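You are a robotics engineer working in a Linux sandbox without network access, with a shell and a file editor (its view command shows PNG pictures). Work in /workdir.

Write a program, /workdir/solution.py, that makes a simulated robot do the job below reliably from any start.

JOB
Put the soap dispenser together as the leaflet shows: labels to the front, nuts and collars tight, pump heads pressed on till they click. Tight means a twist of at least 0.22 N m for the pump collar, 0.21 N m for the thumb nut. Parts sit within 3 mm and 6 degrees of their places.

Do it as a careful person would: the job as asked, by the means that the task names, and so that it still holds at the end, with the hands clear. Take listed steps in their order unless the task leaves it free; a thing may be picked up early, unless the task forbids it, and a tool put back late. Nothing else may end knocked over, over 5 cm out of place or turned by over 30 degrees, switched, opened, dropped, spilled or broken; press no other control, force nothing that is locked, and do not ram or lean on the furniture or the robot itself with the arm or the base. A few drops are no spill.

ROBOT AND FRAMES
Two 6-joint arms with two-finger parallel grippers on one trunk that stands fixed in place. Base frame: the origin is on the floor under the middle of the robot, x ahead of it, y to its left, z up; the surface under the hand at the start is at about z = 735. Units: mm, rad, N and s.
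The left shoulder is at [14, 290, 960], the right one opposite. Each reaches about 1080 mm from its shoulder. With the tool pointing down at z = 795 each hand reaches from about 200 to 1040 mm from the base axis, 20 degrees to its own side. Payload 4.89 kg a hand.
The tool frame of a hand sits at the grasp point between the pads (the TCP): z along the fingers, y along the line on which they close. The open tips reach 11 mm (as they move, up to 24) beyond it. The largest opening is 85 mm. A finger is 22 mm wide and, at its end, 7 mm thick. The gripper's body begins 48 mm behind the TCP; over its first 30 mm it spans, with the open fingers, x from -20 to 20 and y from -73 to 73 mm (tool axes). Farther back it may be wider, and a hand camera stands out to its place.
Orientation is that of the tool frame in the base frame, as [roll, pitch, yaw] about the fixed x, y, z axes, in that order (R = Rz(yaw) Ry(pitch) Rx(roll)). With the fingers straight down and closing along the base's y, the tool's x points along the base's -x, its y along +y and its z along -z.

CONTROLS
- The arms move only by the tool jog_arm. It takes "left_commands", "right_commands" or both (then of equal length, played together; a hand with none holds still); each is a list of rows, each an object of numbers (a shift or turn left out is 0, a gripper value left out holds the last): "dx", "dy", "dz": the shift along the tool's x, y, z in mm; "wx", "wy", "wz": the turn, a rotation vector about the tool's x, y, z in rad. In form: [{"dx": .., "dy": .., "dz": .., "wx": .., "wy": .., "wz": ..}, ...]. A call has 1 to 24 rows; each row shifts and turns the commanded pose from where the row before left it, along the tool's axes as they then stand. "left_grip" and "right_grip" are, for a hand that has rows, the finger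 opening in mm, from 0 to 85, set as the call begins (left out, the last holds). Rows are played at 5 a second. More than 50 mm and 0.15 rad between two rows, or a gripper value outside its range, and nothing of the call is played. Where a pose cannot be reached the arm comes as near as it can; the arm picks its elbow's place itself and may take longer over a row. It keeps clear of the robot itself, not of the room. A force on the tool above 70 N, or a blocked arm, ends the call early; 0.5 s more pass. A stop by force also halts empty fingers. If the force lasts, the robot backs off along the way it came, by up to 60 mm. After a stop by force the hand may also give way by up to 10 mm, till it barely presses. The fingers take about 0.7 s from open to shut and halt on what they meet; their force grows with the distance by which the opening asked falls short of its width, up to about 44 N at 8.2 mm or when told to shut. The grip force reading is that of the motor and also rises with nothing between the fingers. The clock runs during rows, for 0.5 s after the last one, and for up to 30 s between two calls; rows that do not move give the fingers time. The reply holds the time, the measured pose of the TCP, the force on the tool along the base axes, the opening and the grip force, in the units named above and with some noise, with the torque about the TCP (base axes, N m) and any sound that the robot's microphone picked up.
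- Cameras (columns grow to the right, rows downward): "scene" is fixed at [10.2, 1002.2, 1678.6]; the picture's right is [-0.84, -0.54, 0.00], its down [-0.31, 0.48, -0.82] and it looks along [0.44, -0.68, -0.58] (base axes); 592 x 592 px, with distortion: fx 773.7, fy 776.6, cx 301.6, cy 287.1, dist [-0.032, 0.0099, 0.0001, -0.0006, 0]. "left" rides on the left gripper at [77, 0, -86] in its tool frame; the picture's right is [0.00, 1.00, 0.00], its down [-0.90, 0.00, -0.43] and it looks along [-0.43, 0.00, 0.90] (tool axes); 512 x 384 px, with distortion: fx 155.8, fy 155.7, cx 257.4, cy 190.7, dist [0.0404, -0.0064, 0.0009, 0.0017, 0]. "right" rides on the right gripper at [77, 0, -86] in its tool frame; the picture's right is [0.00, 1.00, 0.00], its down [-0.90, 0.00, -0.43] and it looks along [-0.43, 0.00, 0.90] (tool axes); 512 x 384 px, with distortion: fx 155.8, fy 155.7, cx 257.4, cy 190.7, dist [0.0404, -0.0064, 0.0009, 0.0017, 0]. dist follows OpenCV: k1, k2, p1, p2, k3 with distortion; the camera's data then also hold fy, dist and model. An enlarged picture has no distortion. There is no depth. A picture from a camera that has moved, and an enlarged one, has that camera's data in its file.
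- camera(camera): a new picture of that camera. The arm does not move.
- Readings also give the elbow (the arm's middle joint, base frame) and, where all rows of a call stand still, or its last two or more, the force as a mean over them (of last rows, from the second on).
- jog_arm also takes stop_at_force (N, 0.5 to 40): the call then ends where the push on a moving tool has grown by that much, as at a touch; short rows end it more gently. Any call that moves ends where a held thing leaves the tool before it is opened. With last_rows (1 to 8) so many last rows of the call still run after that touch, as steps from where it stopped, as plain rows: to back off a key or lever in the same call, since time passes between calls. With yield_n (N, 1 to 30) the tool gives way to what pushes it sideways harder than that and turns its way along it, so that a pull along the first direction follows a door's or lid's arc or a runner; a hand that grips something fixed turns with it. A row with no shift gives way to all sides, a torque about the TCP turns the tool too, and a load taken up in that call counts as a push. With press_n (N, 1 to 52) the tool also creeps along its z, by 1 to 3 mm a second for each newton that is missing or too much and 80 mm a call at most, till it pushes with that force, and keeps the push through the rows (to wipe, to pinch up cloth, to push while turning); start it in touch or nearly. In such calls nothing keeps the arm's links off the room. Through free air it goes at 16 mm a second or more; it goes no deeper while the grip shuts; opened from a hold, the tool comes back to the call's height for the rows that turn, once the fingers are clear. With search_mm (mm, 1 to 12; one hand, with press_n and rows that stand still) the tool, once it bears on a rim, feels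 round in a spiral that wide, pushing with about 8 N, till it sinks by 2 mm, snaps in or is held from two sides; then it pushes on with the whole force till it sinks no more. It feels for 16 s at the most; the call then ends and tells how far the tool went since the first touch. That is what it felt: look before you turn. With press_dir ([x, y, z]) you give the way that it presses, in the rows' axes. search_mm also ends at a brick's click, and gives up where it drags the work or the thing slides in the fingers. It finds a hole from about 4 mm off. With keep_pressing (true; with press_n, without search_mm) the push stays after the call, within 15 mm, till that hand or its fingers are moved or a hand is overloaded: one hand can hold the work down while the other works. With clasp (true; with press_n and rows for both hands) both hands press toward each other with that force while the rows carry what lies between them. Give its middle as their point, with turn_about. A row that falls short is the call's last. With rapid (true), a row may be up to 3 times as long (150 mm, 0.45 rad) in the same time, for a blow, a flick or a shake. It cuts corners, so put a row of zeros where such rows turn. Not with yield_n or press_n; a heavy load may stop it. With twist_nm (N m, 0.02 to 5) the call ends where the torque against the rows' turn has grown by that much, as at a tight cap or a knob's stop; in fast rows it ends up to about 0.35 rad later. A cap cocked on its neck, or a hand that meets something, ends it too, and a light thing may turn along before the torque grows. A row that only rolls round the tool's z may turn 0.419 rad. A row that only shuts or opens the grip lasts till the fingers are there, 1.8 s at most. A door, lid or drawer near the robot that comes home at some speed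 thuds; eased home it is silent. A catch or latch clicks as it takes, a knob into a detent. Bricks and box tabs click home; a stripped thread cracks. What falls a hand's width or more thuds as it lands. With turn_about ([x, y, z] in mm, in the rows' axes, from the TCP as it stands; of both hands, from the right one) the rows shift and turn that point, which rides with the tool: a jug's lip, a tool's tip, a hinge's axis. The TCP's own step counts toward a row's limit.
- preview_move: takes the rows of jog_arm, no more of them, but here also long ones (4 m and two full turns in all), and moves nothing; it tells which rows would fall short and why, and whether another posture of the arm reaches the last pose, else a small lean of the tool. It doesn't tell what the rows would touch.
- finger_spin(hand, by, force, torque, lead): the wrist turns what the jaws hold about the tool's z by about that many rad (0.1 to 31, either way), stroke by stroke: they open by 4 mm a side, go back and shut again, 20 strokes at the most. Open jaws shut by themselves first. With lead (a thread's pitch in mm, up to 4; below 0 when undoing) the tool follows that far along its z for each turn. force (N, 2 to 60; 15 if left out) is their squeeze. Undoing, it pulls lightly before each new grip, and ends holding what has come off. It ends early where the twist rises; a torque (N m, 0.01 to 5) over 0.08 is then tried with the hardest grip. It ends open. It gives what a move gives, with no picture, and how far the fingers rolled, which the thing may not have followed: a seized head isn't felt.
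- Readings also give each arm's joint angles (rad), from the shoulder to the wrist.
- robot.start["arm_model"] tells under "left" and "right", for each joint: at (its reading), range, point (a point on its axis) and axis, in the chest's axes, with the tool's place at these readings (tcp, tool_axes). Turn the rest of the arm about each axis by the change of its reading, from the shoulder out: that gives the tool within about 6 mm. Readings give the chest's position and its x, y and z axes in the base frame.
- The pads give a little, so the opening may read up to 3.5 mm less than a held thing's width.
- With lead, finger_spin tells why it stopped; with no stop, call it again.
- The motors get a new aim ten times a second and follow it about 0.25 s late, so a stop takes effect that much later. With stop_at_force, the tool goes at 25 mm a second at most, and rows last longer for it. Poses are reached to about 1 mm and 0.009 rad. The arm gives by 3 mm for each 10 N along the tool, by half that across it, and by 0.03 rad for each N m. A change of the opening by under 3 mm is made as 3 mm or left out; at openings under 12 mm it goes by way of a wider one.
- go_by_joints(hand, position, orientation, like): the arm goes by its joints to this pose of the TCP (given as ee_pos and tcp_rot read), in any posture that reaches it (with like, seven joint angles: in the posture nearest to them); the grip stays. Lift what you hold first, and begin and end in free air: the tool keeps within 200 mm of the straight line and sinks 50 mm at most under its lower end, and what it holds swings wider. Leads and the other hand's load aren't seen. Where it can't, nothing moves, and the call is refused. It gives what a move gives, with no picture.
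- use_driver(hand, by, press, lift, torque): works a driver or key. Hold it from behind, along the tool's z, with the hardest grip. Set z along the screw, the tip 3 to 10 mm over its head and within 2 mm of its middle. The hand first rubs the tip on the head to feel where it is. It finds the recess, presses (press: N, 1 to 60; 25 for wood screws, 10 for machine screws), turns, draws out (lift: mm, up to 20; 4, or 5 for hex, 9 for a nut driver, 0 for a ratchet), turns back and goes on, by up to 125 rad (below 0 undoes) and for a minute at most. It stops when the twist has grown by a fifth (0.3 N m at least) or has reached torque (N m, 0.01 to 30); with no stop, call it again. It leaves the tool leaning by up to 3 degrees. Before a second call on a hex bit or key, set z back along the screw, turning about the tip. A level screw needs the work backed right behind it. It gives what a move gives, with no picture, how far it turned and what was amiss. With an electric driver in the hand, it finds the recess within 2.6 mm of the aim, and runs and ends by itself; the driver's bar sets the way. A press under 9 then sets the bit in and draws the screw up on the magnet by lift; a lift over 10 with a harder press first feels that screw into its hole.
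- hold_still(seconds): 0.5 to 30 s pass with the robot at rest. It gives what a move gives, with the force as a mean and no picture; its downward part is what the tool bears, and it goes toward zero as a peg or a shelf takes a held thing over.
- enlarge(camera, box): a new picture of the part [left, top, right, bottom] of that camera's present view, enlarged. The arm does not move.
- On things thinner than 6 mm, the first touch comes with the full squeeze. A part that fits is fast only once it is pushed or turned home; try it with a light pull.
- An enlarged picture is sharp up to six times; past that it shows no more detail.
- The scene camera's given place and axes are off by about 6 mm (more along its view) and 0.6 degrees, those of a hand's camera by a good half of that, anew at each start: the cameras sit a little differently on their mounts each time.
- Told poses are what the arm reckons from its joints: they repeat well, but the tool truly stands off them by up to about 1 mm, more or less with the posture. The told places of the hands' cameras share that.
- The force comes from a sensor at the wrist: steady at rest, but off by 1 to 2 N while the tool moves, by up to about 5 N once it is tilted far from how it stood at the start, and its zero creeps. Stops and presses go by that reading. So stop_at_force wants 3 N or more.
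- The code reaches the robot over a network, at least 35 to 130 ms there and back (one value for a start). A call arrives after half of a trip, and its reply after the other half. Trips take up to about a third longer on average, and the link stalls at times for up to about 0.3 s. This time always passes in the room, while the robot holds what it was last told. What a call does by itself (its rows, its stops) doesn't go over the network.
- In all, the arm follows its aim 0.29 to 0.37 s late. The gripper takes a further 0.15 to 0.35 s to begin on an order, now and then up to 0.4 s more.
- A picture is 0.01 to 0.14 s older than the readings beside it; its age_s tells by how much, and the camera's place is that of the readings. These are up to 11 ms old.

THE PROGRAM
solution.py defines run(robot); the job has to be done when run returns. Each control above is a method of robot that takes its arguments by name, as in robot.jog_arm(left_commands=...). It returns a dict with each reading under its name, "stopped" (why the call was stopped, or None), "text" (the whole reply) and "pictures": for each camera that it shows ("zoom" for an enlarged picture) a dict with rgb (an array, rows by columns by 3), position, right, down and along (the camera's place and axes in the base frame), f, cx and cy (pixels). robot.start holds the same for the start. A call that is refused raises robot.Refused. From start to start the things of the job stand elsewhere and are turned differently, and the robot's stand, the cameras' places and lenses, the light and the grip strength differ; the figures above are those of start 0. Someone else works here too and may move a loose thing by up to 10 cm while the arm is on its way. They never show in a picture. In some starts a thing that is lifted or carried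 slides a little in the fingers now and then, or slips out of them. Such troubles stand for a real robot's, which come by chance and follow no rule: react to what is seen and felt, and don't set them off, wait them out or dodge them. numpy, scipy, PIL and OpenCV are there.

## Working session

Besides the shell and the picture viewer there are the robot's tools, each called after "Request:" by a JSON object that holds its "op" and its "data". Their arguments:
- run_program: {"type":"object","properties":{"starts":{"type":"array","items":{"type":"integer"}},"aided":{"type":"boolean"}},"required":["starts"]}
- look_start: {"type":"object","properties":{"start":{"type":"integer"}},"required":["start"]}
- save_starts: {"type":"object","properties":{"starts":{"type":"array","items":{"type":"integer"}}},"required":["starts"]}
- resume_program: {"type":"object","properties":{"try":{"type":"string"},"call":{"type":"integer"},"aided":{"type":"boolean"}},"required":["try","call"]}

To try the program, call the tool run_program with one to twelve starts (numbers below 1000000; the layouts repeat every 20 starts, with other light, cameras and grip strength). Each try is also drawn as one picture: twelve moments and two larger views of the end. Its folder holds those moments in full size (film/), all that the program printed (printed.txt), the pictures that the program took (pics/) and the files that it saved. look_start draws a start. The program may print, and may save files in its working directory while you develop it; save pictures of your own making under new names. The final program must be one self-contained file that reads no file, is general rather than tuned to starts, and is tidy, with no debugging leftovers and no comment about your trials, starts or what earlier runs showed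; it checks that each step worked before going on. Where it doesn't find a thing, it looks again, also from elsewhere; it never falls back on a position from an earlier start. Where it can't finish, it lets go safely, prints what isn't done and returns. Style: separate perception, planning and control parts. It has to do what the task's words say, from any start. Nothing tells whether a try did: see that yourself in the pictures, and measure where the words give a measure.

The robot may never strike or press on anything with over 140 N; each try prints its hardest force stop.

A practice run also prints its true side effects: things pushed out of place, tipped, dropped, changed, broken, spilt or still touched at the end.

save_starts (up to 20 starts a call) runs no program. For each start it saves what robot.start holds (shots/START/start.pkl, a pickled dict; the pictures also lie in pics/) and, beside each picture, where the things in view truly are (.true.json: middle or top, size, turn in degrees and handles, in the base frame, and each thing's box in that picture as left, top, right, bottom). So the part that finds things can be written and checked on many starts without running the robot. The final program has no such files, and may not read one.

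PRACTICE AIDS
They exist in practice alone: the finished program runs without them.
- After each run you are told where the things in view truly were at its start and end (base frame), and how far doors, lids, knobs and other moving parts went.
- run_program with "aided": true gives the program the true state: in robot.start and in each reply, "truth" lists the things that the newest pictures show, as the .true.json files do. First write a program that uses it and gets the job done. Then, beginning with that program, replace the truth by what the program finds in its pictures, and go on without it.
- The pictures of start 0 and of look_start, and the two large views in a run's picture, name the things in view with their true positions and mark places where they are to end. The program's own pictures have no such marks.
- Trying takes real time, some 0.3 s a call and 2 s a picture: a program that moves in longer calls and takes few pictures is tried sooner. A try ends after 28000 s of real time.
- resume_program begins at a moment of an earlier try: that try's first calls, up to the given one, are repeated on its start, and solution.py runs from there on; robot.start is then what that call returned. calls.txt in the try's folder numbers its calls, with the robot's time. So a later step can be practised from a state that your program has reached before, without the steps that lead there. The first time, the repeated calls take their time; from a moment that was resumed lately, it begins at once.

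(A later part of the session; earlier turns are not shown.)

```bash
cd /workdir && cat src/30_vision.py
```

```text
# =============================================================================
# Perception: outlines of the shapes are matched to the edges in the pictures
# =============================================================================

FLAT = (20, 20, 0.01, 1e-5, 1e-5, 0.3)  # how freely a fit may shift and turn a thing, by axis
FREE = (20, 20, 20, 0.3, 0.3, 0.3)


class Tint(NamedTuple):
    low: tuple        # hue, saturation and value
    high: tuple
    mix: tuple = ()   # of red, green and blue that makes it stand out


TINTS = {
    "green": Tint((70, 0.25, 0), (150, 1, 9), (-0.5, 1, -0.5)),
    "orange": Tint((8, 0.3, 0), (38, 1, 9), (1, -0.6, -0.4)),
    "purple": Tint((240, 0.18, 0), (300, 1, 9), (0.2, -1, 0.8)),
    "brass": Tint((37, 0.35, 0), (60, 1, 9)),
    "grey": Tint((0, 0, 0.2), (360, 0.3, 9)),
    "black": Tint((0, 0, 0), (360, 0.4, 0.6)),
}


class Body(NamedTuple):
    shape: Shape
    pose: np.ndarray
    tint: str = ""

    @property
    def middle(self):
        return apply(self.pose, self.shape.middle)

    @property
    def points(self):
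        return apply(self.pose, self.shape.points)

    def at(self, pose):
        return self._replace(pose=pose)

    def distance(self, points):
        return self.shape.distance(apply(inverse(self.pose), points))


class Match(NamedTuple):
    score: float
    pose: np.ndarray


def sample(image, pixels):
    return cv2.remap(image, np.ascontiguousarray(pixels, np.float32), None, cv2.INTER_LINEAR)


class View:
    """An undistorted picture, the place it was taken from and the bodies that ride in front of the camera."""

    def __init__(self, picture, mount, grey, blinds):
        self.rgb, self.focal = picture["rgb"], picture["f"]
        self.size = np.array(self.rgb.shape[1::-1])
        self.centre = np.array([picture["cx"], picture["cy"]]) - 0.5
        axes = Rotation.from_matrix(np.column_stack([picture[axis] for axis in ("right", "down", "along")]))
        self.pose = shift(picture["position"]) @ turn(axes.as_rotvec()) @ mount
        self.grey = np.percentile(self.rgb[:len(self.rgb) // 2], 60, axis=(0, 1)) if grey is None else grey
        self.blinds, self.slope_cache, self.field_cache = blinds, {}, {}

    @cached_property
    def balanced(self):
        return (self.rgb / self.grey).astype(np.float32)

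    @cached_property
    def hsv(self):
        return cv2.cvtColor(cv2.GaussianBlur(self.balanced, (0, 0), 1.0), cv2.COLOR_RGB2HSV)

    def tinted(self, tint):
        low, high, _ = TINTS[tint]
        vivid = self.hsv[..., 1] * self.hsv[..., 2] > 0.1
        return (cv2.inRange(self.hsv, np.float32(low), np.float32(high)) > 0) & (vivid | (low[1] == 0))

    def slopes(self, blur, tint):
        """Colour gradients along the columns and rows, in units of the picture's grain."""
        tones = np.sqrt(self.balanced + 0.15)
        if tint in COLOURS:
            tones = 0.1 * tones + (self.balanced @ np.float32(TINTS[tint].mix))[..., None] * np.float32([1, -1, 0])
        smooth = cv2.GaussianBlur(tones, (0, 0), blur)
        across, down = cv2.Sobel(smooth, cv2.CV_32F, 1, 0), cv2.Sobel(smooth, cv2.CV_32F, 0, 1)
        grain = float(np.sqrt(np.median((across[::4, ::4] ** 2 + down[::4, ::4] ** 2).sum(-1)))) + 0.02 / blur
        return across / grain, down / grain

    def field(self, blur, tint):
        """Edge directions as doubled angles, of length one on a clear edge next to that tint."""
        blur = float(1.3 ** round(np.log(max(blur, 1.0)) / np.log(1.3)))
        if (blur, tint) not in self.field_cache:
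            across, down = self.slopes(blur, tint)
            field = np.dstack([dot(across, across) - dot(down, down), 2 * dot(across, down)])
            energy = length(field)
            field /= (np.maximum(energy, cv2.GaussianBlur(energy, (0, 0), 1.5 * blur)) + 4)[..., None]
            if tint:
                size = int(2 * blur + 2) * 2 + 1
                field *= cv2.dilate(self.tinted(tint).astype(np.uint8), np.ones((size, size), np.uint8))[..., None]
            self.field_cache[blur, tint] = field
        return self.field_cache[blur, tint]

    def project(self, points):
        local = apply(inverse(self.pose), points)
        return local[..., :2] / np.maximum(local[..., 2:], 1) * self.focal + self.centre

    def scale(self, points):
        """Pixels to a millimetre at those points."""
        return self.focal / np.maximum((points - origin(self.pose)) @ self.pose[:3, 2], 30)

    def sees(self, points, covers=()):
        pixels, eye = self.project(points), origin(self.pose)
        seen = (pixels > 3).all(-1) & (pixels < self.size - 4).all(-1)
        rays = unit(points - eye)
        for cover in (*self.blinds, *covers):
            offset = cover.middle - eye
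            near = seen & (offset @ offset - (rays @ offset) ** 2 < cover.shape.radius ** 2)
            if near.any():
                back = inverse(cover.pose)
                seen[near] = ~cover.shape.hides(apply(back, points[near]), apply(back, eye), -0.6)
        return seen

    def outline(self, body, covers=None):
        """Contour points, their outward directions, and the share of the contour that the covers leave in sight."""
        points, outward, shown = body.shape.contours(apply(inverse(body.pose), origin(self.pose)))
        points, outward = apply(body.pose, points[shown]), outward[shown] @ body.pose[:3, :3].T
        seen = np.ones(len(points), bool) if covers is None else self.sees(points, covers)
        return points[seen], outward[seen], seen.sum() / max(len(seen), 1)

    def agreement(self, points, outward, offsets, blur, tint):
        """How well the edges follow an outline to within a blur (mm), for each of several shifts of it."""
        axes, field = self.pose[:3, :3], self.field(blur * np.median(self.scale(points)), tint)
        cos, sin = unit((outward @ axes)[:, :2]).T
        local = apply(inverse(self.pose), points).astype(np.float32) + (offsets @ axes).astype(np.float32)[:, None]
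        pixels = local[..., :2] * (np.float32(self.focal) / np.maximum(local[..., 2:], 1))
        found = sample(field, pixels + self.centre.astype(np.float32)).reshape(len(offsets), -1)
        return found @ np.column_stack([cos ** 2 - sin ** 2, 2 * cos * sin]).ravel().astype(np.float32) / len(points)

    def fills(self, body, points, outward):
        """How well a body's colour stays within its outline: from -1 to 1."""
        back, beyond = inverse(body.pose), points + 2 * outward
        rim = ~body.shape.hides(apply(back, 2 * beyond - origin(self.pose)), apply(back, origin(self.pose)))
        tinted = self.tinted(body.tint).astype(np.float32)
        inside, outside = (sample(tinted, self.project(spots)[None])[0] for spots in (points - 2 * outward, beyond))
        return float((inside - 2 * inside * outside) @ rim / max(rim.sum(), 1))

    def pulls(self, body, covers, reach):
        """Per contour point: its place, pixels gained per mm moved, pixels to the nearest edge, and a weight."""
        points, outward, _ = self.outline(body, covers)
        if not len(points):
            return points, outward, np.zeros(0), np.zeros(0)
        if body.tint not in self.slope_cache:
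            self.slope_cache[body.tint] = self.slopes(1.2, body.tint)
        normals, scale = (outward @ self.pose[:3, :3])[:, :2], self.scale(points)
        span = np.ceil(max(2.0, reach * np.median(scale)))
        steps = np.arange(-span - 0.5, span + 0.6, 0.5)
        pixels = self.project(points)[:, None] + unit(normals)[:, None] * steps[:, None]
        strength = length(sum(sample(slope, pixels) * normal[:, None, None]
                              for slope, normal in zip(self.slope_cache[body.tint], unit(normals).T)))
        before, here, after = strength[:, :-2], strength[:, 1:-1], strength[:, 2:]
        merit = here * ((here > before) & (here >= after)) * np.exp(-(steps[1:-1] / span) ** 2)
        best = np.arange(len(points)), merit.argmax(1)
        before, here, after, valid = before[best], here[best], after[best], merit[best] > 0
        offsets = steps[1:-1][best[1]] + valid * 0.25 * (before - after) / np.minimum(before - 2 * here + after, -1e-6)
        return points, outward * (scale / length(normals))[:, None], offsets, valid * here ** 2 / (here ** 2 + 12)

    def print_contrast(self, pose, face, covers):
        """How strongly fine marks stand out on a part's face; None if that can't be made out."""
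        middle = apply(pose, face.middle)
        spots = middle + np.dstack(np.meshgrid(spaced(face.width, 0.7), spaced(face.height, 0.7))) @ pose[:3, ::2].T
        seen = self.sees(spots, covers).all(0)
        facing = unit(origin(self.pose) - middle) @ -pose[:3, 1]
        if seen.mean() < 0.8 or facing < 0.24 or facing * self.scale(middle) < 0.34:
            return None
        brightness = np.log(sample(self.balanced, self.project(spots[:, seen])).mean(-1) + 0.03)
        marks = cv2.morphologyEx(cv2.GaussianBlur(face.ink * brightness, (0, 0), 1.4), cv2.MORPH_TOPHAT, np.ones((21, 1)))
        return float(np.percentile(marks, 90))


def score(views, body, covers=(), enough=0.3):
    """From 0 to 1, how clearly the pictures show that body; less if they hold too little of its outline."""
    total = seen = 0.0
    for view in views:
        points, outward, share = view.outline(body, covers)
        if len(points):
            edges = view.agreement(points, outward, np.zeros((1, 3)), 0.3, body.tint)[0]
            total += share * (0.6 * edges + 0.4 * view.fills(body, points, outward) if body.tint in COLOURS else edges)
            seen += share
    return float(total / max(seen, enough))


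def robust_step(rows, offsets, weights, state, freedom):
    """The change of state that best explains the offsets, with little heed to stray ones."""
    step, prior = np.zeros(len(state)), 1 / np.square(freedom)
    for tolerance in np.geomspace(max(np.abs(offsets).max(initial=0), 1.5), 1.5, 6):
        trust = weights / (1 + ((offsets - rows @ step) / tolerance) ** 2) ** 2
        step = np.linalg.solve(rows.T @ (rows * trust[:, None]) + np.diag(prior),
                               rows.T @ (trust * offsets) - prior * state)
    return step


def twist_rows(points, gains, pivot, axes):
    return np.hstack([gains @ axes, np.cross(points - pivot, gains) @ axes])


def twisted(body, twist):
    return body.at(shift(twist[:3]) @ turned(body.pose, twist[3:], body.middle))


def refine(views, body, reach, covers=(), freedom=FLAT):
    """The pose, within reach of the body's, at which its outline lies on the edges."""
    state, moved = np.zeros(6), body
    for share in (1, 0.7, 0.5, 0.3, 0.2, 0.15):
        pulls = [view.pulls(moved, covers, share * reach) for view in views]
        points, gains, offsets, weights = (np.concatenate(column) for column in zip(*pulls))
        state += robust_step(twist_rows(points, gains, moved.middle, AXES), offsets, weights, state, freedom)
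        moved = twisted(body, state)
    return moved.pose


def calibrate(views, body):
    """How the camera sits on its mount, and where the body lies, so that all views agree. Corrects the views."""
    freedom = np.r_[FLAT, 6, 6, 6, 0.008, 0.008, 0.008]
    told, state, moved = [view.pose for view in views], np.zeros(12), body
    for reach in (14, 11, 8, 6, 4, 3, 2, 1.5, 1, 0.7, 0.5):
        blocks = []
        for view in views:
            points, gains, offsets, weights = view.pulls(moved, (), reach)
            by_mount = -twist_rows(points, gains, origin(view.pose), view.pose[:3, :3])
            blocks.append((np.hstack([twist_rows(points, gains, moved.middle, AXES), by_mount]), offsets, weights))
        state += robust_step(*(np.concatenate(column) for column in zip(*blocks)), state, freedom)
        moved, mount = twisted(body, state[:6]), shift(state[6:9]) @ turn(state[9:])
        for view, pose in zip(views, told):
            view.pose = pose @ mount
    return mount, moved


def yaws_of(kind, pose, reach=np.pi):
    """The turns about the vertical that have to be tried to find a part that rests like that."""
    upright = abs(pose[2, 2]) > 0.98
    if upright and not kind.looks_alike:
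        return [0.0]
    arms = (kind.shape.points - kind.shape.middle) @ pose[:2, :3].T
    reach = min(reach, np.pi / kind.looks_alike) if upright else reach
    count = int(np.ceil(reach * length(arms).max() / (1.5 * kind.grain)))
    return np.arange(-count, count + 1) * reach / max(count, 1)


def sweep(view, bodies, offsets, grain, covers=None):
    """For each of the bodies, the shift among the offsets at which the picture shows it best."""
    matches = []
    for body in bodies:
        points, outward, _ = view.outline(body, covers)
        if len(points) >= 8:
            some = np.linspace(0, len(points) - 1, min(len(points), 90)).astype(int)
            scores = view.agreement(points[some], outward[some], offsets, grain / 2, body.tint)
            matches.append(Match(float(scores.max()), shift(offsets[scores.argmax()]) @ body.pose))
    return matches


def distinct(matches, count, apart):
    """The best few matches that differ from each other."""
    kept = []
    for match in sorted(matches, key=lambda m: -m.score):
        if len(kept) == count:
            break
        if all(length(origin(match.pose - other.pose)) > apart or abs(match.pose - other.pose)[:3, :3].max() > 0.3
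               for other in kept):
            kept.append(match)
    return kept


def polish(views, body, matches, grain, covers, count=3, enough=0.3):
    """The best matches, refined and scored afresh, best first."""
    poses = [refine(views, body.at(match.pose), 1.5 * grain, covers) for match in distinct(matches, count, 1.5 * grain)]
    return distinct([Match(score(views, body.at(pose), covers, enough), pose) for pose in poses], count, grain)


def find_near(views, kind, body, covers, reach, yaw_reach):
    """The best matches for a body that may have slid and turned on what it rests on."""
    tries = [twisted(body, np.r_[0, 0, 0, yaw * Z]) for yaw in yaws_of(kind, body.pose, yaw_reach)]
    offsets = lattice(reach, kind.grain)
    matches = [match for view in views for match in sweep(view, tries, offsets, kind.grain, covers)]
    return polish(views, body, [Match(1, body.pose)] + matches, kind.grain, covers)


def find_askew(views, kind, body, covers):
    """The best match, from several views, for a body that may lean on something."""
    radius = kind.shape.radius
    for reach in np.geomspace(0.5 * radius, 2 * kind.grain, 5):
        offsets, matches = min(reach, 40) * ball(5), []
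        for tilt in reach / radius * ball(2):
            tilted = twisted(body, np.r_[0, 0, 0, tilt])
            scores = sum(view.agreement(*view.outline(tilted)[:2], offsets, min(reach / 6, 5), body.tint)
                         for view in views)
            matches.append(Match(scores.max(), shift(offsets[scores.argmax()]) @ tilted.pose))
        body = body.at(distinct(matches, 1, 0)[0].pose)
    for reach in (2 * kind.grain, kind.grain):
        body = body.at(refine(views, body, reach, covers, FREE))
    return Match(score(views, body, covers, 0.7), body.pose)


def find_in_hand(view, load, ways):
    """The best match for a held part that may have slid along any of those ways."""
    poses = [shift(distance * way) @ load.pose for way in ways for distance in np.arange(0, 12, 0.4)]
    return distinct([Match(score([view], load.at(pose), (), 0.1), pose) for pose in poses], 1, 0)[0]


def resting(kind, up):
    """The part resting on the plane z = 0 with that own direction up, its middle over the origin."""
    pose = swing(unit(np.asarray(up, float)), Z)
    middle = apply(pose, kind.shape.middle)
    return shift(-middle[0], -middle[1], -apply(pose, kind.shape.points)[:, 2].min()) @ pose


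def candidates(view, kind, body, spots, covers):
    """Rough matches for a body that rests, as it does at the origin, on any of the spots."""
    spots = spots[view.sees(spots + body.middle)]
    if body.tint:
        from_tint = cv2.distanceTransform((~view.tinted(body.tint)).astype(np.uint8), cv2.DIST_L2, 3)
        columns, rows = view.project(spots + body.middle).astype(int).T
        spots = spots[from_tint[rows, columns] < 0.3 * min(kind.shape.radius, 80) * view.scale(spots)]
    spots = spots[view.sees(spots + body.middle * 1.5, covers)]
    poses = [turn(yaw * Z) @ body.pose for yaw in yaws_of(kind, body.pose)]
    tiles = np.floor(spots[:, :2] / (60 + 0.5 * kind.shape.radius)) @ (1, 1000)
    matches = []
    for tile in np.unique(tiles):
        inside = spots[tiles == tile]
        tries = [body.at(shift(inside.mean(0)) @ pose) for pose in poses]
        matches += distinct(sweep(view, tries, inside - inside.mean(0), kind.grain), 3, 2 * kind.grain)
    return matches
```

```bash
cd /workdir && cat src/40_world.py src/50_planning.py
```

```text
# =============================================================================
# Perception: what is known of the work place
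# =============================================================================

BLANK, PRINTED = 0.07, 0.115  # the contrasts that tell a blank face and a printed one


class Part:
    def __init__(self, kind, tint=""):
        self.kind, self.tint = kind, tint
        self.pose = None      # None while its place isn't known
        self.lost_at = None   # where it went missing
        self.seat = None      # set once it rests on the stand
        self.clicked = False
        self.blank = set()    # sides that were seen to bear no print
        self.front_known = kind.face is None
        self.misses = []      # poses of the tool in which the fingers didn't get hold of it

    def __str__(self):
        return f"{self.tint} {self.kind.name}" if self.tint in COLOURS else self.kind.name

    @property
    def body(self):
        return Body(self.kind.shape, self.pose, self.tint)

    @property
    def sides(self):
        """By side, its pose if that side bore the print. A part that stands isn't taken to be upside down."""
        poses = [self.pose @ twin for twin in self.kind.face.twins]
        return {side: pose for side, pose in enumerate(poses) if side == 0 or pose[2, 2] > -0.99}

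    def adopt(self, matches, least):
        """Takes the part to be at the first of the matches, if that is good enough; tells whether it is."""
        if matches and matches[0].score >= least:
            self.pose = matches[0].pose
        return self.pose is not None

    def forget_front(self):
        self.blank, self.front_known = set(), self.kind.face is None

    def lose(self, point):
        self.pose, self.seat, self.lost_at, self.clicked = None, None, point, False
        self.forget_front()


def merged(bodies):
    whole = Shape([])
    for body in bodies:
        whole = whole.joined(body.shape, body.pose)
    return whole


class World:
    def __init__(self):
        self.bench, self.stand = Part(BENCH), Part(STAND, "black")
        self.parts = [Part(seat.kind, seat.tint) for seat in SEATS]
        self.bar = next(part for part in self.parts if part.kind is BAR)

    @property
    def mounted(self):
        return [part for part in self.parts if part.seat]

    @property
    def missing(self):
        """What hasn't been found, large things first, since they explain most of a picture."""
        return sorted((part for part in (self.stand, *self.parts) if part.pose is None),
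                      key=lambda part: -part.kind.shape.radius)

    def bodies(self, *without):
        if self.bench.pose is None:
            return []
        known = [part for part in (self.bench, self.stand, *self.parts) if part.pose is not None]
        return [Body(SURROUNDINGS, self.bench.pose)] + [part.body for part in known if part not in without]

    def obstacles(self, *without):
        return merged([Body(TABLE_TOP, np.eye(4)), *self.bodies(*without)])

    def assembly(self):
        shape = STAND.shape
        for part in self.mounted:
            shape = shape.joined(part.kind.shape, inverse(self.stand.pose) @ part.pose)
        return Body(shape, self.stand.pose)

    def base_of(self, seat):
        return next((part for part in self.mounted
                     if part.kind.name == seat.kind.sits_on and part.seat.place[0] == seat.place[0]), None)

    def seat_pose(self, seat):
        pose, base = self.stand.pose @ shift(seat.place), self.base_of(seat)
        return placed(pose, np.r_[base.pose[:2, 3], pose[2, 3]]) if base else pose

    def off_seat(self, part, seat):
        """How far a part is from the seat: to the side, upward and by turn."""
        seated = aligned(part.kind, self.seat_pose(seat), part.pose)
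        *aside, height = origin(part.pose - seated)
        return length(aside), height, gap(part.pose, seated)[1]

    def rests_on(self, part, seat):
        """Whether a part lies on the seat, the right way round and ready to be fastened."""
        aside, height, angle = self.off_seat(part, seat)
        return part.front_known and aside < 4 and -2 < height < part.kind.proud + 3 and angle < 4 * DEG

    def parts_for(self, seat):
        return [part for part in self.parts
                if (part.kind, part.tint) == (seat.kind, seat.tint) and part.seat in (None, seat)]

    def vacant(self, part, poses):
        """The poses that no other part of that kind takes up."""
        others = [other for other in self.parts if other.kind is part.kind and other is not part]
        return [pose for pose in poses if all(other.pose is None or gap(pose, other.pose)[0] > 30 for other in others)]

    def nests(self, part):
        return self.vacant(part, [self.bench.pose @ shift(nest) for nest in part.kind.nests])

    def level(self, points):
        """The height of the board or the table under each point."""
        local = apply(inverse(self.bench.pose), points)
        return np.where((abs(local[..., 0]) < 420) & (abs(local[..., 1] - 85) < 140), BOARD, TABLE)

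    def spots(self, centre, reach, step):
        """Places on the board or the table round a point."""
        spots = centre + lattice(reach, step)
        spots[:, 2] = self.level(spots)
        return spots

    def perches(self, centre, reach, step):
        """Places round a point on which a fallen part may lie, the tops of other things included."""
        obstacles = self.obstacles()
        spots = obstacles.tops(np.r_[centre[:2], TABLE + 200] + lattice(reach, step))
        return spots[obstacles.distance(spots + 3 * Z) > 0]

    def follow_stand(self, views):
        """Finds the stand anew, with all that is on it."""
        covers = self.bodies(self.stand, *self.mounted)
        match = find_near(views, STAND, self.assembly(), covers, 115, 0.6)[0]
        if match.score < STAND.clear:
            return False
        motion = match.pose @ inverse(self.stand.pose)
        for part in (self.stand, *self.mounted):
            part.pose = motion @ part.pose
        return True

    def follow(self, part, views, reach=None):
        """Finds a part anew close to where it was."""
        kind = part.kind
        yaw_reach = 0.6 if reach is None else reach / kind.shape.radius
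        reach = reach or min(115, kind.shape.radius)
        for match in find_near(views, kind, part.body, self.bodies(part), reach, yaw_reach):
            distance = gap(match.pose, part.pose)[0]
            if match.score < kind.clear * (0.7 if distance < 4 else 1):
                continue
            if distance > 12:
                if part is not self.bench and not self.possible(part, views, [match]):
                    continue
                part.forget_front()
            part.pose = match.pose
            self.read_front(part, views)
            return True
        return False

    def read_front(self, part, views, by_exclusion=False):
        """Tells the front of a tag or bottle by its print or, at need, by all other sides being blank."""
        if part.front_known:
            return
        sides, covers, printed = part.sides, self.bodies(part), set()
        for view, side in itertools.product(views, sides):
            contrast = view.print_contrast(sides[side], part.kind.face, covers)
            if contrast is not None and not BLANK < contrast < PRINTED:
                (printed if contrast >= PRINTED else part.blank).add(side)
        if part.blank >= set(sides):
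            part.blank = set()
        fronts = printed if printed or len(sides) > 1 and not by_exclusion else set(sides) - part.blank
        if len(fronts) == 1:
            part.pose, part.front_known = sides[fronts.pop()], True

    def in_place(self, part, views):
        """Matches for a part in its nests and, if it has been handled, on its seats."""
        kind, poses, covers = part.kind, self.nests(part), self.bodies()
        if part.lost_at is not None:
            seats = self.vacant(part, [self.seat_pose(seat) for seat in SEATS if seat.kind is kind])
            heights = np.linspace(0, kind.proud, round(kind.proud / 1.5) + 1)
            poses += [raised(pose, height) for pose in seats for height in heights]
        return [match for pose in poses
                for match in polish(views, part.body, [Match(1, pose)], kind.grain, covers, 1, 0.2)]

    def sightings(self, part, views, spots, ups):
        """Where the pictures may show a part, in its place or resting on one of the spots; best first."""
        kind, covers = part.kind, self.bodies()
        rough = [match for view in views for up in ups
                 for match in candidates(view, kind, part.body.at(resting(kind, up)), spots, covers)]
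        loose = polish(views, part.body, self.possible(part, views, rough), kind.grain, covers, 12, 0.7)
        return distinct(self.in_place(part, views) + self.possible(part, views, loose), 12, 0)

    def pin_down(self, part, views, sighting):
        """Finds out from close views just how a part lies that was sighted there; tells whether it is there."""
        kind = part.kind
        spots = self.perches(part.body.at(sighting.pose).middle, 15 + 0.3 * kind.shape.radius, kind.grain)
        level = self.sightings(part, views, spots, kind.ups)
        askew = [find_askew(views, kind, part.body.at(match.pose), self.bodies()) for match in [sighting] + level[:3]]
        askew = [Match(match.score - 0.08, match.pose) for match in self.possible(part, views, askew)]
        if part.adopt(distinct(level + askew, 1, 0), kind.clear):
            self.read_front(part, views)
        return part.pose is not None

    def possible(self, part, views, matches):
        """The matches that don't put the part inside something else, or where its colour isn't seen."""
        obstacles, kept = self.obstacles(part, self.bench), []
        masks = [view.tinted(part.tint).astype(np.float32) for view in views if part.tint]
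        for match in sorted(matches, key=lambda match: -match.score)[:200]:
            inner = apply(match.pose, (part.kind.shape.points[::4] + part.kind.shape.middle) / 2)
            shares = [sample(mask, view.project(inner)[None]).mean() for mask, view in zip(masks, views)]
            if np.mean(obstacles.distance(inner) < 0) < 0.05 and max(shares, default=1) > 0.3:
                kept.append(match)
        return kept
# =============================================================================
# Planning: reach, grasps, viewpoints and routes
# =============================================================================

HOVER = 50         # distance from which a part or a seat is looked at before the hand closes in
ROLL_LIMIT = 2.92
REGRASP = 12       # the cost of setting a part down and taking it anew
HOME = np.array([330, 345, TABLE + 345])  # of the left hand; a hand waits there while the other one works
CAMERA = np.array([77, 0, -86])
SIGHTS = unit(np.array([(-0.3, 0, 1), (-0.2, 0.7, 1), (-0.2, -0.7, 1)]))  # in the tool's frame, clear of the fingers


class Setback(Exception):
    """A step didn't work; it may be tried again."""


class GiveUp(Exception):
    """The job can't be finished."""


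class Chain:
    """The kinematics of one arm, in its elbow-up posture."""

    def __init__(self, model, chest):
        points, axes = apply(chest, model["point"]), np.array(model["axis"]) @ chest[:3, :3].T
        self.base, self.mirror = points[0], -np.sign(axes[0, 2])
        self.upper, self.fore = (length(np.cross(points[b] - points[a], axes[1])) for a, b in ((1, 3), (3, 4)))
        self.offset = (points[6] - points[0]) @ axes[1]
        self.wrist = abs((points[6] - points[5]) @ axes[5])
        self.hand = abs((apply(chest, model["tcp"]) - points[5]) @ axes[6])
        self.home = shift(HOME * (1, self.mirror, 1)) @ DOWN
        self.other_arm = Shape([Box((HOME + (-260, 40, 270)) * (1, -self.mirror, 1), (640, 240, 600))])

    def solve(self, poses):
        """For tool poses: the elbow's bend (0 if out of reach), the wrist's roll and points along the links."""
        forward, along = poses[..., :3, 0], poses[..., :3, 2]
        centre = poses[..., :3, 3] - self.hand * along - self.base
        azimuth = np.arctan2(centre[..., 1], centre[..., 0]) - np.arcsin(
            np.clip(self.offset / length(centre[..., :2]), -1, 1))
        out = np.stack([np.cos(azimuth), np.sin(azimuth), 0 * azimuth], -1)
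        axis = np.cross(Z, out)
        link = unit(np.cross(along, axis))
        joint = centre - self.wrist * link - self.offset * axis
        bend = np.arccos(np.clip(
            (dot(joint, joint) - self.upper ** 2 - self.fore ** 2) / (2 * self.upper * self.fore), -1, 1))
        lean = np.arctan2(dot(joint, out), joint[..., 2]) - np.arctan2(
            self.fore * np.sin(bend), self.upper + self.fore * np.cos(bend))
        elbow = self.upper * (np.sin(lean)[..., None] * out + np.cos(lean)[..., None] * Z)
        roll = np.arctan2(self.mirror * dot(np.cross(link, forward), along), -dot(link, forward))
        links = [centre - self.wrist * link] + [joint + share * (elbow - joint) for share in (0, 0.2, 0.4)]
        return bend, roll, self.base + np.stack(links, -2)

    def strain(self, poses):
        """How awkward the poses are; infinite where they can't be taken."""
        bend, roll, _ = self.solve(poses)
        tilt = np.arccos(np.clip(-poses[..., 2, 2], -1, 1))
        own_side = self.mirror * poses[..., 1, 3] > np.minimum(300 - 0.9 * poses[..., 0, 3], -20)
        possible = (bend > 0.3) & (bend < 2.6) & (abs(roll) < ROLL_LIMIT) & (tilt < 1.05) & own_side
        return np.where(possible, 1.5 * tilt + 0.12 * abs(roll) + 2 * np.maximum(0.6 - bend, 0), np.inf)

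    def roll(self, pose):
        return float(self.solve(pose)[1])

    def rolled(self, pose, roll):
        return pose @ turn(self.mirror * (self.roll(pose) - roll) * Z)

    def within_reach(self, pose):
        """The pose, drawn toward the shoulder as far as it takes to reach it."""
        roll = self.roll(pose)
        for _ in range(40):
            if self.solve(pose)[0] > 0.28:
                break
            pose = shift(5 * unit((self.base - origin(pose)) * (1, 1, 0))) @ pose
        return self.rolled(pose, roll)

    def line(self, start, end, step):
        """Poses along a straight line, with the wrist rolling the way that its limits allow."""
        tilt, rolls = turn_of(swing(start[:3, 2], end[:3, 2])), (self.roll(start), self.roll(end))
        way = origin(end) - origin(start)

        def at(share):
            pose = placed(turn(share * tilt) @ start, origin(start) + share * way)
            return self.rolled(pose, np.interp(share, (0, 1), rolls))

        count = int(length(way) / step) + 1
        while True:
            poses = [at(index / count) for index in range(count + 1)]
            turning = max(gap(a, b)[1] for a, b in itertools.pairwise(poses))
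            if turning < 0.145 or count > 200:
                return poses[1:]
            count = int(count * turning / 0.14) + 1

    def room(self, poses, balls, obstacles):
        """For each pose, the clearance of the points among the balls, and that of the true balls and the links."""
        spots = balls[:, :3] @ poses[:, :3, :3].transpose(0, 2, 1) + poses[:, None, :3, 3]
        gaps, links = (np.minimum(obstacles.distance(points), self.other_arm.distance(points))
                       for points in (spots, self.solve(poses)[2]))
        gaps, bulky = gaps - balls[:, 3], balls[:, 3] > 0
        return gaps[:, ~bulky].min(1), np.minimum(gaps[:, bulky].min(1), links.min(1) - 70)


def cheapest(costs):
    """The places of the finite costs, from the lowest up."""
    return np.argsort(costs, axis=None)[:np.isfinite(costs).sum()]


class Transfer(NamedTuple):
    side: str
    grasp: Grasp
    goal: np.ndarray
    cost: float


class Planner:
    def __init__(self, world, chains):
        self.world, self.chains = world, chains

    @staticmethod
    def grasp_costs(chain, kind, poses, lift):
        """By pose of the part and by grasp, how hard it is to come, hold the part there and go."""
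        tools = poses[:, None] @ np.array([grasp.tool for grasp in kind.grasps])
        stations = (tools, tools @ shift(-HOVER * Z), raised(tools, lift))
        levers = (poses @ shift(kind.shape.middle * Z))[:, None, :3, 3] - (tools @ shift(15 * Z))[..., :3, 3]
        swivel = np.maximum(abs(dot(np.cross(levers, Z), tools[..., :3, 1])) - 15, 0) / 8
        return np.max([chain.strain(station) for station in stations], axis=0) + swivel

    @staticmethod
    def crowding(chain, tool, grasp, obstacles):
        depths = (fingertip(grasp.opening - SLACK) - fingertip(grasp.opening), -HOVER / 2)
        poses = np.array([tool @ shift(depth * Z) for depth in depths])
        fingers, bulk = (gaps.min() for gaps in chain.room(poses, hand_balls(grasp.opening), obstacles))
        return 2 / (fingers + 1) + 8 / (bulk + 3) if fingers > 0.3 and bulk > 0 else np.inf

    def crowded_costs(self, chain, kind, pose, lift, obstacles):
        """The cost of each grasp for one pose of the part, with what stands in the way of the hand."""
        costs = self.grasp_costs(chain, kind, pose[None], lift)[0]
        for index in np.flatnonzero(np.isfinite(costs)):
            costs[index] += self.crowding(chain, pose @ kind.grasps[index].tool, kind.grasps[index], obstacles)
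        return costs

    def transfer(self, part, pose, goals, onward=0.0):
        """The best way to take a part from that pose to one of the goals; None if there is none."""
        kind, best = part.kind, Transfer(None, None, None, np.inf)
        there = self.world.obstacles(part)
        here = there.joined(kind.shape, pose)
        doubts = [grasp.cost + 3 * sum(abs((pose @ grasp.tool)[:3, 1] @ miss[:3, 1]) > 0.9 for miss in part.misses)
                  for grasp in kind.grasps]
        for side, chain in self.chains.items():
            costs = 0.7 * self.crowded_costs(chain, kind, pose, kind.entry + 15, here) + doubts
            costs = costs + self.grasp_costs(chain, kind, goals, kind.entry + HOVER) + np.reshape(onward, (-1, 1))
            for goal, index in zip(*np.unravel_index(cheapest(costs), costs.shape)):
                if costs[goal, index] + 0.3 >= best.cost:
                    break
                grasp = kind.grasps[index]
                cost = costs[goal, index] + self.crowding(chain, goals[goal] @ grasp.tool, grasp, there)
                if cost < best.cost:
                    best = Transfer(side, grasp, goals[goal], cost)
        return best if best.side else None

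    def roomy_spots(self, part, things):
        """Some well spread places on the board or table with room round them, and what speaks against each."""
        world, centre = self.world, origin(self.world.bench.pose)
        spots = world.spots(centre, 540, 15)
        even = np.ptp(world.level(spots[:, None] + lattice(45, 30)), axis=1) == 0
        spots = spots[even & (spots[:, 0] > TABLE_FRONT)]
        room = np.minimum(things.distance(spots), things.distance(spots + 80 * Z))
        ways = length(spots - part.body.middle) + length(spots - centre)
        costs = np.where(room > 45, 200 / np.clip(room, 45, 120) + ways / 400, np.inf)
        chosen = []
        for index in cheapest(costs):
            if len(chosen) < 14 and all(length(spots[index] - spots[other]) > 90 for other in chosen):
                chosen.append(index)
        return zip(spots[chosen], costs[chosen])

    def resting_places(self, part):
        """Poses in which a part can be set down, and what speaks against each."""
        kind, world = part.kind, self.world
        places = [(nest @ turn(yaw * Z), gap(nest, part.pose)[0] / 400)
                  for nest in world.nests(part) for yaw in np.radians((0, 180) if kind.looks_alike else ALL_ROUND)]
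        rests = [resting(kind, up) @ turn(roll * Z)
                 for up in kind.ups for roll in np.radians(SQUARE if kind.looks_alike == 4 and not up[2] else [0])]
        things = merged([Body(FIXTURES, world.bench.pose), *world.bodies(part, world.bench)])
        for (spot, cost), yaw, rest in itertools.product(self.roomy_spots(part, things), ALL_ROUND[::2], rests):
            pose = shift(spot) @ turn(yaw * DEG * Z) @ rest
            points = apply(pose, kind.shape.points[::8])
            if things.distance(points).min() > 15 and np.ptp(world.level(points)) == 0:
                places.append((pose, cost))
        return np.reshape([pose for pose, _ in places], (-1, 4, 4)), np.array([cost for _, cost in places])

    def relay(self, part, seats):
        """A move to the resting place from which the part gets to its seat most easily; None if there is none."""
        places, costs = self.resting_places(part)
        if not len(places):
            return None
        costs, first = costs + self.onward_costs(part, places, seats[0]), None
        for _ in range(12):
            plan = self.transfer(part, part.pose, places, costs)
            if plan is None:
                break
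            goals = seats if mountable(part.kind, plan.goal) else places[places[:, 2, 2] > plan.goal[2, 2] + 0.5]
            if len(goals) and self.transfer(part, plan.goal, goals):
                return plan
            first = first or plan
            costs[abs(places - plan.goal).max((1, 2)) < 0.6] = np.inf
        return first

    def onward_costs(self, part, places, seat):
        """For each resting place, a guess at what the rest of the way to the seat takes."""
        kind, obstacles = part.kind, self.world.obstacles(part)
        tables = [self.grasp_costs(chain, kind, places, kind.entry + 25) for chain in self.chains.values()]
        onward = np.full(len(places), np.inf)
        for chain, table in zip(self.chains.values(), tables):
            seating = self.crowded_costs(chain, kind, seat, kind.entry + HOVER, obstacles)
            onward = np.minimum(onward, np.where(mountable(kind, places), (table + seating).min(1), np.inf))
        for table in 2 * tables:
            onward = np.minimum(onward, REGRASP + (table + (table + onward[:, None]).min(0)).min(1))
        return onward

    def refuge(self, side, part, grasp, hold):
        """Where a part can be set down as it is held."""
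        chain, obstacles = self.chains[side], self.world.obstacles(part)
        places, costs = self.resting_places(part)
        tools = places @ inverse(hold)
        costs = costs + np.maximum(chain.strain(tools), chain.strain(raised(tools, part.kind.entry + HOVER)))
        for index in cheapest(costs):
            if np.isfinite(self.crowding(chain, tools[index], grasp, obstacles)):
                return places[index]
        raise GiveUp(f"there is no place for the {part}")

    def over(self, point, prefer):
        """The arm that can work straight down on a point."""
        poses = np.array([shift(point + height * Z) @ DOWN for height in (0, HOVER)])
        costs = {side: chain.strain(poses).max() + 0.5 * (side != prefer) for side, chain in self.chains.items()}
        if not np.isfinite(min(costs.values())):
            raise Setback("no arm reaches straight down on it")
        return min(costs, key=costs.get)

    def viewpoint(self, point, distance, sight, starts):
        """The arm, among those with a start given, and its pose to see a point roughly along that sight."""
        turns = [turn(out * Y) @ turn(yaw * Z) @ turn(tilt * Y) @ DOWN for yaw in np.radians(ALL_ROUND[::2])
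                 for tilt, out in ((0, 0), (0.3, 0), (-0.3, 0), (-0.6, 0), (0, -0.4))]
        poses = np.array([placed(pose, point - pose[:3, :3] @ (CAMERA + (distance + extra) * ray))
                          for pose in turns for extra in (0, 50, 110) for ray in SIGHTS])
        eyes = poses[:, :3, :3] @ CAMERA + poses[:, :3, 3]
        obstacles, options = self.world.obstacles(), []
        misses = 5 * length(unit(point - eyes) - unit(sight)) + length(point - eyes) / 200
        misses += 0.6 * abs(dot(unit(point - eyes), poses[:, :3, 1]))
        for side, start in starts.items():
            chain = self.chains[side]
            costs = chain.strain(poses) + misses + length(poses[:, :3, 3] - origin(start)) / 600
            for index in cheapest(costs):
                if poses[index, 2, 3] > BOARD + 170 and np.min(chain.room(poses[[index]], hand_balls(85), obstacles)) > 25:
                    options.append((costs[index], side, poses[index]))
                    break
        if not options:
            raise Setback("no arm gets a view of it")
        return min(options, key=lambda option: option[0])[1:]

    def route(self, side, start, goal, balls, obstacles, step):
        """Poses that lead up, across and down to the goal, well clear of everything."""
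        chain = self.chains[side]
        distance, angle = gap(start, goal)
        if distance < 20 and angle < 0.3 and abs(chain.roll(start) - chain.roll(goal)) < 1:
            return chain.line(start, goal, step)
        lowest = max(start[2, 3], goal[2, 3], BOARD + 175 if distance > 120 else 0)
        best_room, best = 0, None
        for level in lowest + np.arange(0, 260, 20):
            corners = [start, *(chain.within_reach(raised(p, level - p[2, 3])) for p in (start, goal)), goal]
            legs = [np.array([a] + chain.line(a, b, 25)) for a, b in itertools.pairwise(corners)]
            up, across, down = (np.minimum(*chain.room(leg, balls, obstacles)) for leg in legs)
            room = min(across.min(), 24 * up.min() / np.clip(up[0], 0.5, 8) if up[0] > 0.5 else 24,
                       24 * down.min() / np.clip(down[-1], 0.5, 8) if down[-1] > 0.5 else 24)
            if room > best_room and chain.solve(legs[1])[0].min() > 0.15:
                best_room, best = room, corners
            if best_room > 20:
                break
        if best is None:
            raise Setback("there is no free way for the arm")
        return [pose for a, b in itertools.pairwise(best) for pose in chain.line(a, b, step)]
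```

```bash
cd /workdir && cat src/60_arm.py src/70_scout.py
```

```text
# =============================================================================
# Control: one arm with its hand and camera
# =============================================================================

STIFFNESS = 3.3  # N for each mm by which a hand is told to go into something, at most


def row(start, end):
    step = inverse(start) @ end
    return dict(zip(("dx", "dy", "dz", "wx", "wy", "wz"), map(float, (*origin(step), *turn_of(step)))))


class Arm:
    def __init__(self, robot, side):
        self.robot, self.side = robot, side
        chest = shift(robot.start["chest position"])
        self.chain = Chain(robot.start["arm_model"][side], chest)
        self.lens = robot.start["pictures"][side]
        self.mount, self.calibrated, self.grey = np.eye(4), False, None
        self.part = self.grasp = self.hold = None  # what it holds, how, and the part's pose in the tool's frame
        self.tare, self.clicked = 0.0, False       # the force before the last approach, and a click since then
        self.read(robot.start)
        self.aim = self.first_pose = self.pose

    def read(self, reply):
        self.reply = reply
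        self.pose = shift(self.reading("ee_pos")) @ turn(Rotation.from_euler("xyz", self.reading("tcp_rot")).as_rotvec())
        self.opening, self.torque = self.reading("grip_width"), self.reading("wrist_torque")[2]
        self.force = self.reading("contact_force")[2] - self.tare
        self.clicked |= bool(re.search("heard:.*(snap|click)", reply.get("text") or ""))

    def reading(self, name):
        return self.reply[f"{self.side}_{name}"]

    @property
    def load(self):
        return self.part.body.at(self.pose @ self.hold)

    def balls(self, opening):
        """Points and balls that cover the hand and its load."""
        balls = hand_balls(round(opening))
        if self.part:
            points = apply(self.hold, self.part.kind.shape.points[::3])
            balls = np.vstack([balls, np.column_stack([points, np.zeros(len(points))])])
        return balls

    def play(self, path, opening=None, **options):
        """Goes through the poses; tells whether it got to the end."""
        if opening is not None:
            options[f"{self.side}_grip"] = float(np.clip(opening, 0, 85))
        for first in range(0, len(path), 24):
            poses = [self.aim, *path[first:first + 24]]
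            rows = [row(start, end) for start, end in itertools.pairwise(poses)]
            try:
                self.read(self.robot.jog_arm(**{f"{self.side}_commands": rows}, **options))
            except self.robot.Refused as refusal:
                raise Setback(f"a move was refused: {refusal}") from refusal
            self.aim = self.pose if self.reply["stopped"] else poses[-1]
            if self.part and self.opening < self.grasp.width - 6:
                part, middle, self.part = self.part, self.load.middle, None
                part.lose(middle)
                raise Setback(f"the {part} slipped out of the fingers")
            if self.reply["stopped"]:
                return False
        return True

    def follow(self, path, opening=None):
        """Goes through poses in free air."""
        if not self.play(path, opening):
            raise Setback(f"the {self.side} arm was stopped: {self.reply['stopped']}")
        distance, angle = gap(self.pose, self.aim)
        if distance > 2 or angle > 0.012:
            self.aim = self.pose
        if distance > 10:
            raise Setback(f"the {self.side} arm fell short of its goal")

    def move(self, goal, step=30, opening=None):
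        self.follow(self.chain.line(self.aim, goal, step), opening)

    def settle(self, goal):
        """Gets ready for an approach: goes to a pose and trims out what it misses it by. Returns that trim."""
        self.follow(self.chain.line(self.aim, goal, 20) + [goal])
        trim = shift(origin(goal) - origin(self.pose))
        self.play([trim @ self.aim])
        self.tare, self.force, self.clicked = self.tare + self.force, 0.0, False
        return self.aim @ inverse(goal)

    def feel(self, goal, force, step=3):
        """Goes straight toward the goal till it pushes with that force; tells whether it met something."""
        start = self.aim
        if self.play(self.chain.line(start, goal, step), stop_at_force=force):
            return False
        way = origin(goal) - origin(start)
        on_line = between(start, goal, np.clip((origin(self.pose) - origin(start)) @ way / max(way @ way, 1e-6), 0, 1))
        if gap(on_line, self.pose)[0] < 2:
            self.aim = on_line
        return True

    def push(self, force, lowest):
        """Bears straight down till something clicks, with that force at most and no lower than that height."""
        for _ in range(20):
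            if self.clicked or self.force > force - 2 or self.pose[2, 3] < lowest:
                return
            step = np.clip((force - self.force) / STIFFNESS, 1.2, 3)
            self.play([raised(self.aim, -step / 2), raised(self.aim, -step)])

    def twist(self, angle, step, lead, torque):
        """Screws the hand forward (lead: mm a radian) till the torque grows by that much; tells whether it never did."""
        count = max(1, int(np.ceil(abs(angle) / step - 1e-6)))
        advance = turn(angle / count * Z) @ shift(angle / count * lead * Z)
        return self.play([self.aim @ np.linalg.matrix_power(advance, index + 1) for index in range(count)], twist_nm=torque)

    def grip(self, opening):
        self.play([self.aim], opening)

    def look(self, point, radius):
        """A picture that is enlarged as far as a ball round the point allows."""
        lens = self.lens
        offset = apply(self.first_pose @ inverse(self.pose), point) - lens["position"]
        depth = max(offset @ lens["along"], 30)
        slope = np.array([offset @ lens["right"], offset @ lens["down"]]) / depth
        size = np.array(lens["rgb"].shape[1::-1])
        half = size * np.clip(lens["f"] * radius / depth * np.sqrt(1 + slope @ slope) / size[1], 1 / 12, 1 / 2)
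        centre = np.clip(lens["f"] * slope + (lens["cx"], lens["cy"]), half, size - half)
        reply = self.robot.enlarge(camera=self.side, box=[float(edge) for edge in (*centre - half, *centre + half)])
        view = View(reply["pictures"]["zoom"], self.mount, self.grey, [Body(hand_shape(round(self.opening)), self.pose)])
        self.grey = view.grey
        return view
# =============================================================================
# Control: moving about and looking round
# =============================================================================

CALIBRATION_VIEWS = (  # the hand's yaw, the bar's place in the tool's frame, and how much of it is looked at
    (-1.7, (-38, 50, 170), 150), (0, (-38, 70, 170), 150), (0, (-38, -70, 170), 150), (1.7, (-38, -50, 170), 150),
    (np.pi, (0, 0, 95), 70), (0, (0, 0, 95), 70))
SURVEY = {"left": ((0, 100), (-330, -30), (-380, 170)), "right": ((280, 80),)}  # in the bench's frame
USUAL_AREAS = {STAND: (0, 120, 110), BOTTLE: (-350, 50, 350), NUT: (-300, 40, 200), COLLAR: (-300, 40, 200)}
OTHER_AREA = (300, 70, 170)
WHOLE_TABLE = [(x, y) for x in (-540, -280, -20, 240, 480) for y in (-180, 170)]
STEREO = ((0.25, 0.35, -1), (0.25, -0.35, -1), (-0.3, 0, -1))
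HINT = 0.55  # the share of a clear score from which a sighting is worth a closer look


def lost(part, trouble):
    """Marks a part as one that has to be looked for, and returns the setback that this is."""
    part.lose(part.body.middle)
    return Setback(f"the {part} {trouble}")


class Scout:
    """Takes the arms from place to place, one at a time, and keeps the world model up to date."""

    def __init__(self, robot):
        self.world = World()
        self.arms = {side: Arm(robot, side) for side in ("left", "right")}
        self.planner = Planner(self.world, {side: arm.chain for side, arm in self.arms.items()})

    def travel(self, arm, goal, opening=None):
        for other in self.arms.values():
            if other is not arm and goal is not arm.chain.home and gap(other.pose, other.chain.home)[0] > 20:
                self.travel(other, other.chain.home)
        balls = arm.balls(max(arm.opening, opening or 0))
        route = self.planner.route(arm.side, arm.aim, goal, balls, self.world.obstacles(arm.part), 35 if arm.part else 48)
        arm.follow(route, opening)

    def view(self, point, radius, distance=230, sight=(0.3, 0, -1), sides=("left", "right")):
        """Takes an empty hand to where it sees the point, and looks."""
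        starts = {side: self.arms[side].pose for side in sides}
        side, pose = self.planner.viewpoint(point, distance, np.array(sight, float), starts)
        arm = self.arms[side]
        self.travel(arm, pose, None if arm.part else 85)
        return arm.look(point, radius)

    def overview(self, x, y, sides=("left", "right")):
        return self.view(apply(self.world.bench.pose, (x, y, 0)), 265, 430, (0.2, 0, -1), sides)

    def survey(self):
        """Calibrates both cameras on the lock bar, then finds the bench and all that lies on and round it."""
        world, views = self.world, []
        for side, arm in self.arms.items():
            if not arm.calibrated:
                self.calibrate(arm)
            if world.bench.pose is None:
                level = placed(world.bar.pose, np.r_[world.bar.pose[:2, 3], BOARD])
                world.bench.pose = level if level[0, 1] > 0 else level @ turn(np.pi * Z)
            views += [self.overview(x, y, [side]) for x, y in SURVEY[side]]
        world.follow(world.bench, [views[0], views[-1]])
        for part in world.missing:
            part.adopt(self.usual_sightings(part, views), 1.1 * part.kind.clear)
        for part in world.missing:
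            if not self.examine(part, self.usual_sightings(part, views), 2):
                self.search(part)
        if world.stand.pose is None:
            raise GiveUp("the stand is nowhere to be seen")
        for part in world.parts:
            if part.pose is not None:
                world.read_front(part, views)

    def usual_sightings(self, part, views):
        """Where the pictures may show a part in the area in which such parts are laid out."""
        world, kind = self.world, part.kind
        x, y, reach = USUAL_AREAS.get(kind, OTHER_AREA)
        centre = apply(world.bench.pose, (x, y, 0))
        views = [view for view in views if length((origin(view.pose) - centre)[:2]) < reach + 120] or views
        if kind.nests:
            return distinct(world.in_place(part, views), 3, 0)
        return world.sightings(part, views, world.spots(centre, reach, kind.grain), kind.ups if kind is BOTTLE else [Z])

    def calibrate(self, arm):
        """Finds out how the camera sits on the hand from views of the lock bar, which is flat and sharp-edged."""
        mirror, bar = arm.chain.mirror, self.world.bar
        for x, y in ((600, 200), (560, 0), (680, 300), (500, -100)):
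            self.travel(arm, shift(x, y * mirror, TABLE + 395) @ turn(-0.15 * Y) @ DOWN, 85)
            view = arm.look(np.array([x, y * mirror, BOARD]), 1000)
            spots = (x, 0, BOARD + BAR.nests[0][2]) + lattice(330, BAR.grain)
            rough = candidates(view, BAR, bar.body.at(np.eye(4)), spots, ())
            if not (matches := polish([view], bar.body, rough, BAR.grain, (), 8, 0.7)) or matches[0].score < BAR.clear:
                continue
            match, views = matches[0], []
            for yaw, seen_at, radius in CALIBRATION_VIEWS:
                hand = turn(mirror * yaw * Z) @ DOWN
                self.travel(arm, placed(hand, origin(match.pose) - hand[:3, :3] @ seen_at))
                views.append(arm.look(origin(match.pose), radius))
            mount, body = calibrate(views, bar.body.at(match.pose))
            if all(score([view], body) > BAR.clear for view in views):
                arm.mount, arm.calibrated, bar.pose = mount, True, body.pose
                return
        raise Setback("the lock bar wasn't found")

    def search(self, part):
        """Looks for a part where it went missing, then all over the table; tells whether it was found."""
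        world, kind, doubtful = self.world, part.kind, []
        if part.lost_at is not None:
            centre = np.r_[part.lost_at[:2], BOARD + 30]
            views = [self.view(centre, 190, 330, sight) for sight in STEREO]
            if self.examine(part, world.sightings(part, views, world.perches(centre, 180, kind.grain), kind.ups), 3):
                return True
        for x, y in WHOLE_TABLE:
            views = [self.overview(x + offset, y) for offset in (-70, 70)]
            spots = world.spots(apply(world.bench.pose, (x, y, 0)), 240, kind.grain)
            sightings = world.sightings(part, views, spots, kind.ups)
            if self.examine(part, [sighting for sighting in sightings if sighting.score >= kind.clear], 2):
                return True
            doubtful += [sighting for sighting in sightings if sighting.score < kind.clear]
        return self.examine(part, doubtful, 6)

    def examine(self, part, sightings, count):
        """Takes a close look at that many of the likeliest places; tells whether the part is at one of them."""
        places = []
        for sighting in sorted(sightings, key=lambda match: -match.score):
            place = part.body.at(sighting.pose).middle
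            if sighting.score < HINT * part.kind.clear or len(places) == count:
                break
            if all(length(place - other) > 25 for other in places):
                places.append(place)
                views = [self.view(place, 1.2 * part.kind.shape.radius + 15, 240, sight) for sight in STEREO]
                if self.world.pin_down(part, views, sighting):
                    return True
        return False

    def find_front(self, part):
        """Looks at a part from its sides till its front is known."""
        self.world.read_front(part, [])
        for attempt in range(6):
            if part.front_known:
                return
            normals = [-pose[:3, 1] for side, pose in part.sides.items() if side not in part.blank]
            normals.sort(key=lambda normal: normal[0])
            corner = sum(normals[:2])
            facing = corner if attempt < 2 and length(corner) > 0.5 else normals[attempt % len(normals)]
            view = self.view(part.body.middle, 1.6 * part.kind.shape.radius, 240, -unit(facing) - 1.1 * Z)
            if not self.world.follow(part, [view]):
                raise lost(part, "isn't where it was")
            self.world.read_front(part, [view], by_exclusion=attempt >= 2)
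        if not part.front_known:
            part.forget_front()
            raise Setback(f"the front of the {part} can't be made out")

    def find_stand(self, arm, point):
        """Updates the stand's pose from where the arm is, and returns a close view of a point on the stand."""
        stand = self.world.stand
        views = [arm.look(stand.body.middle, 170), arm.look(point, 40)]
        if arm.part:
            for view in views:
                view.blinds.append(arm.load)
        if not self.world.follow_stand(views):
            for sight in ((0.3, 0, -1), (0.2, 0.4, -1), (0.2, -0.4, -1)):
                view = self.view(stand.body.middle, 260, 360, sight, [arm.side])
                view.blinds += [arm.load] if arm.part else []
                if self.world.follow_stand([view]):
                    return None
            raise Setback("the stand can't be made out")
        return views[1]
```

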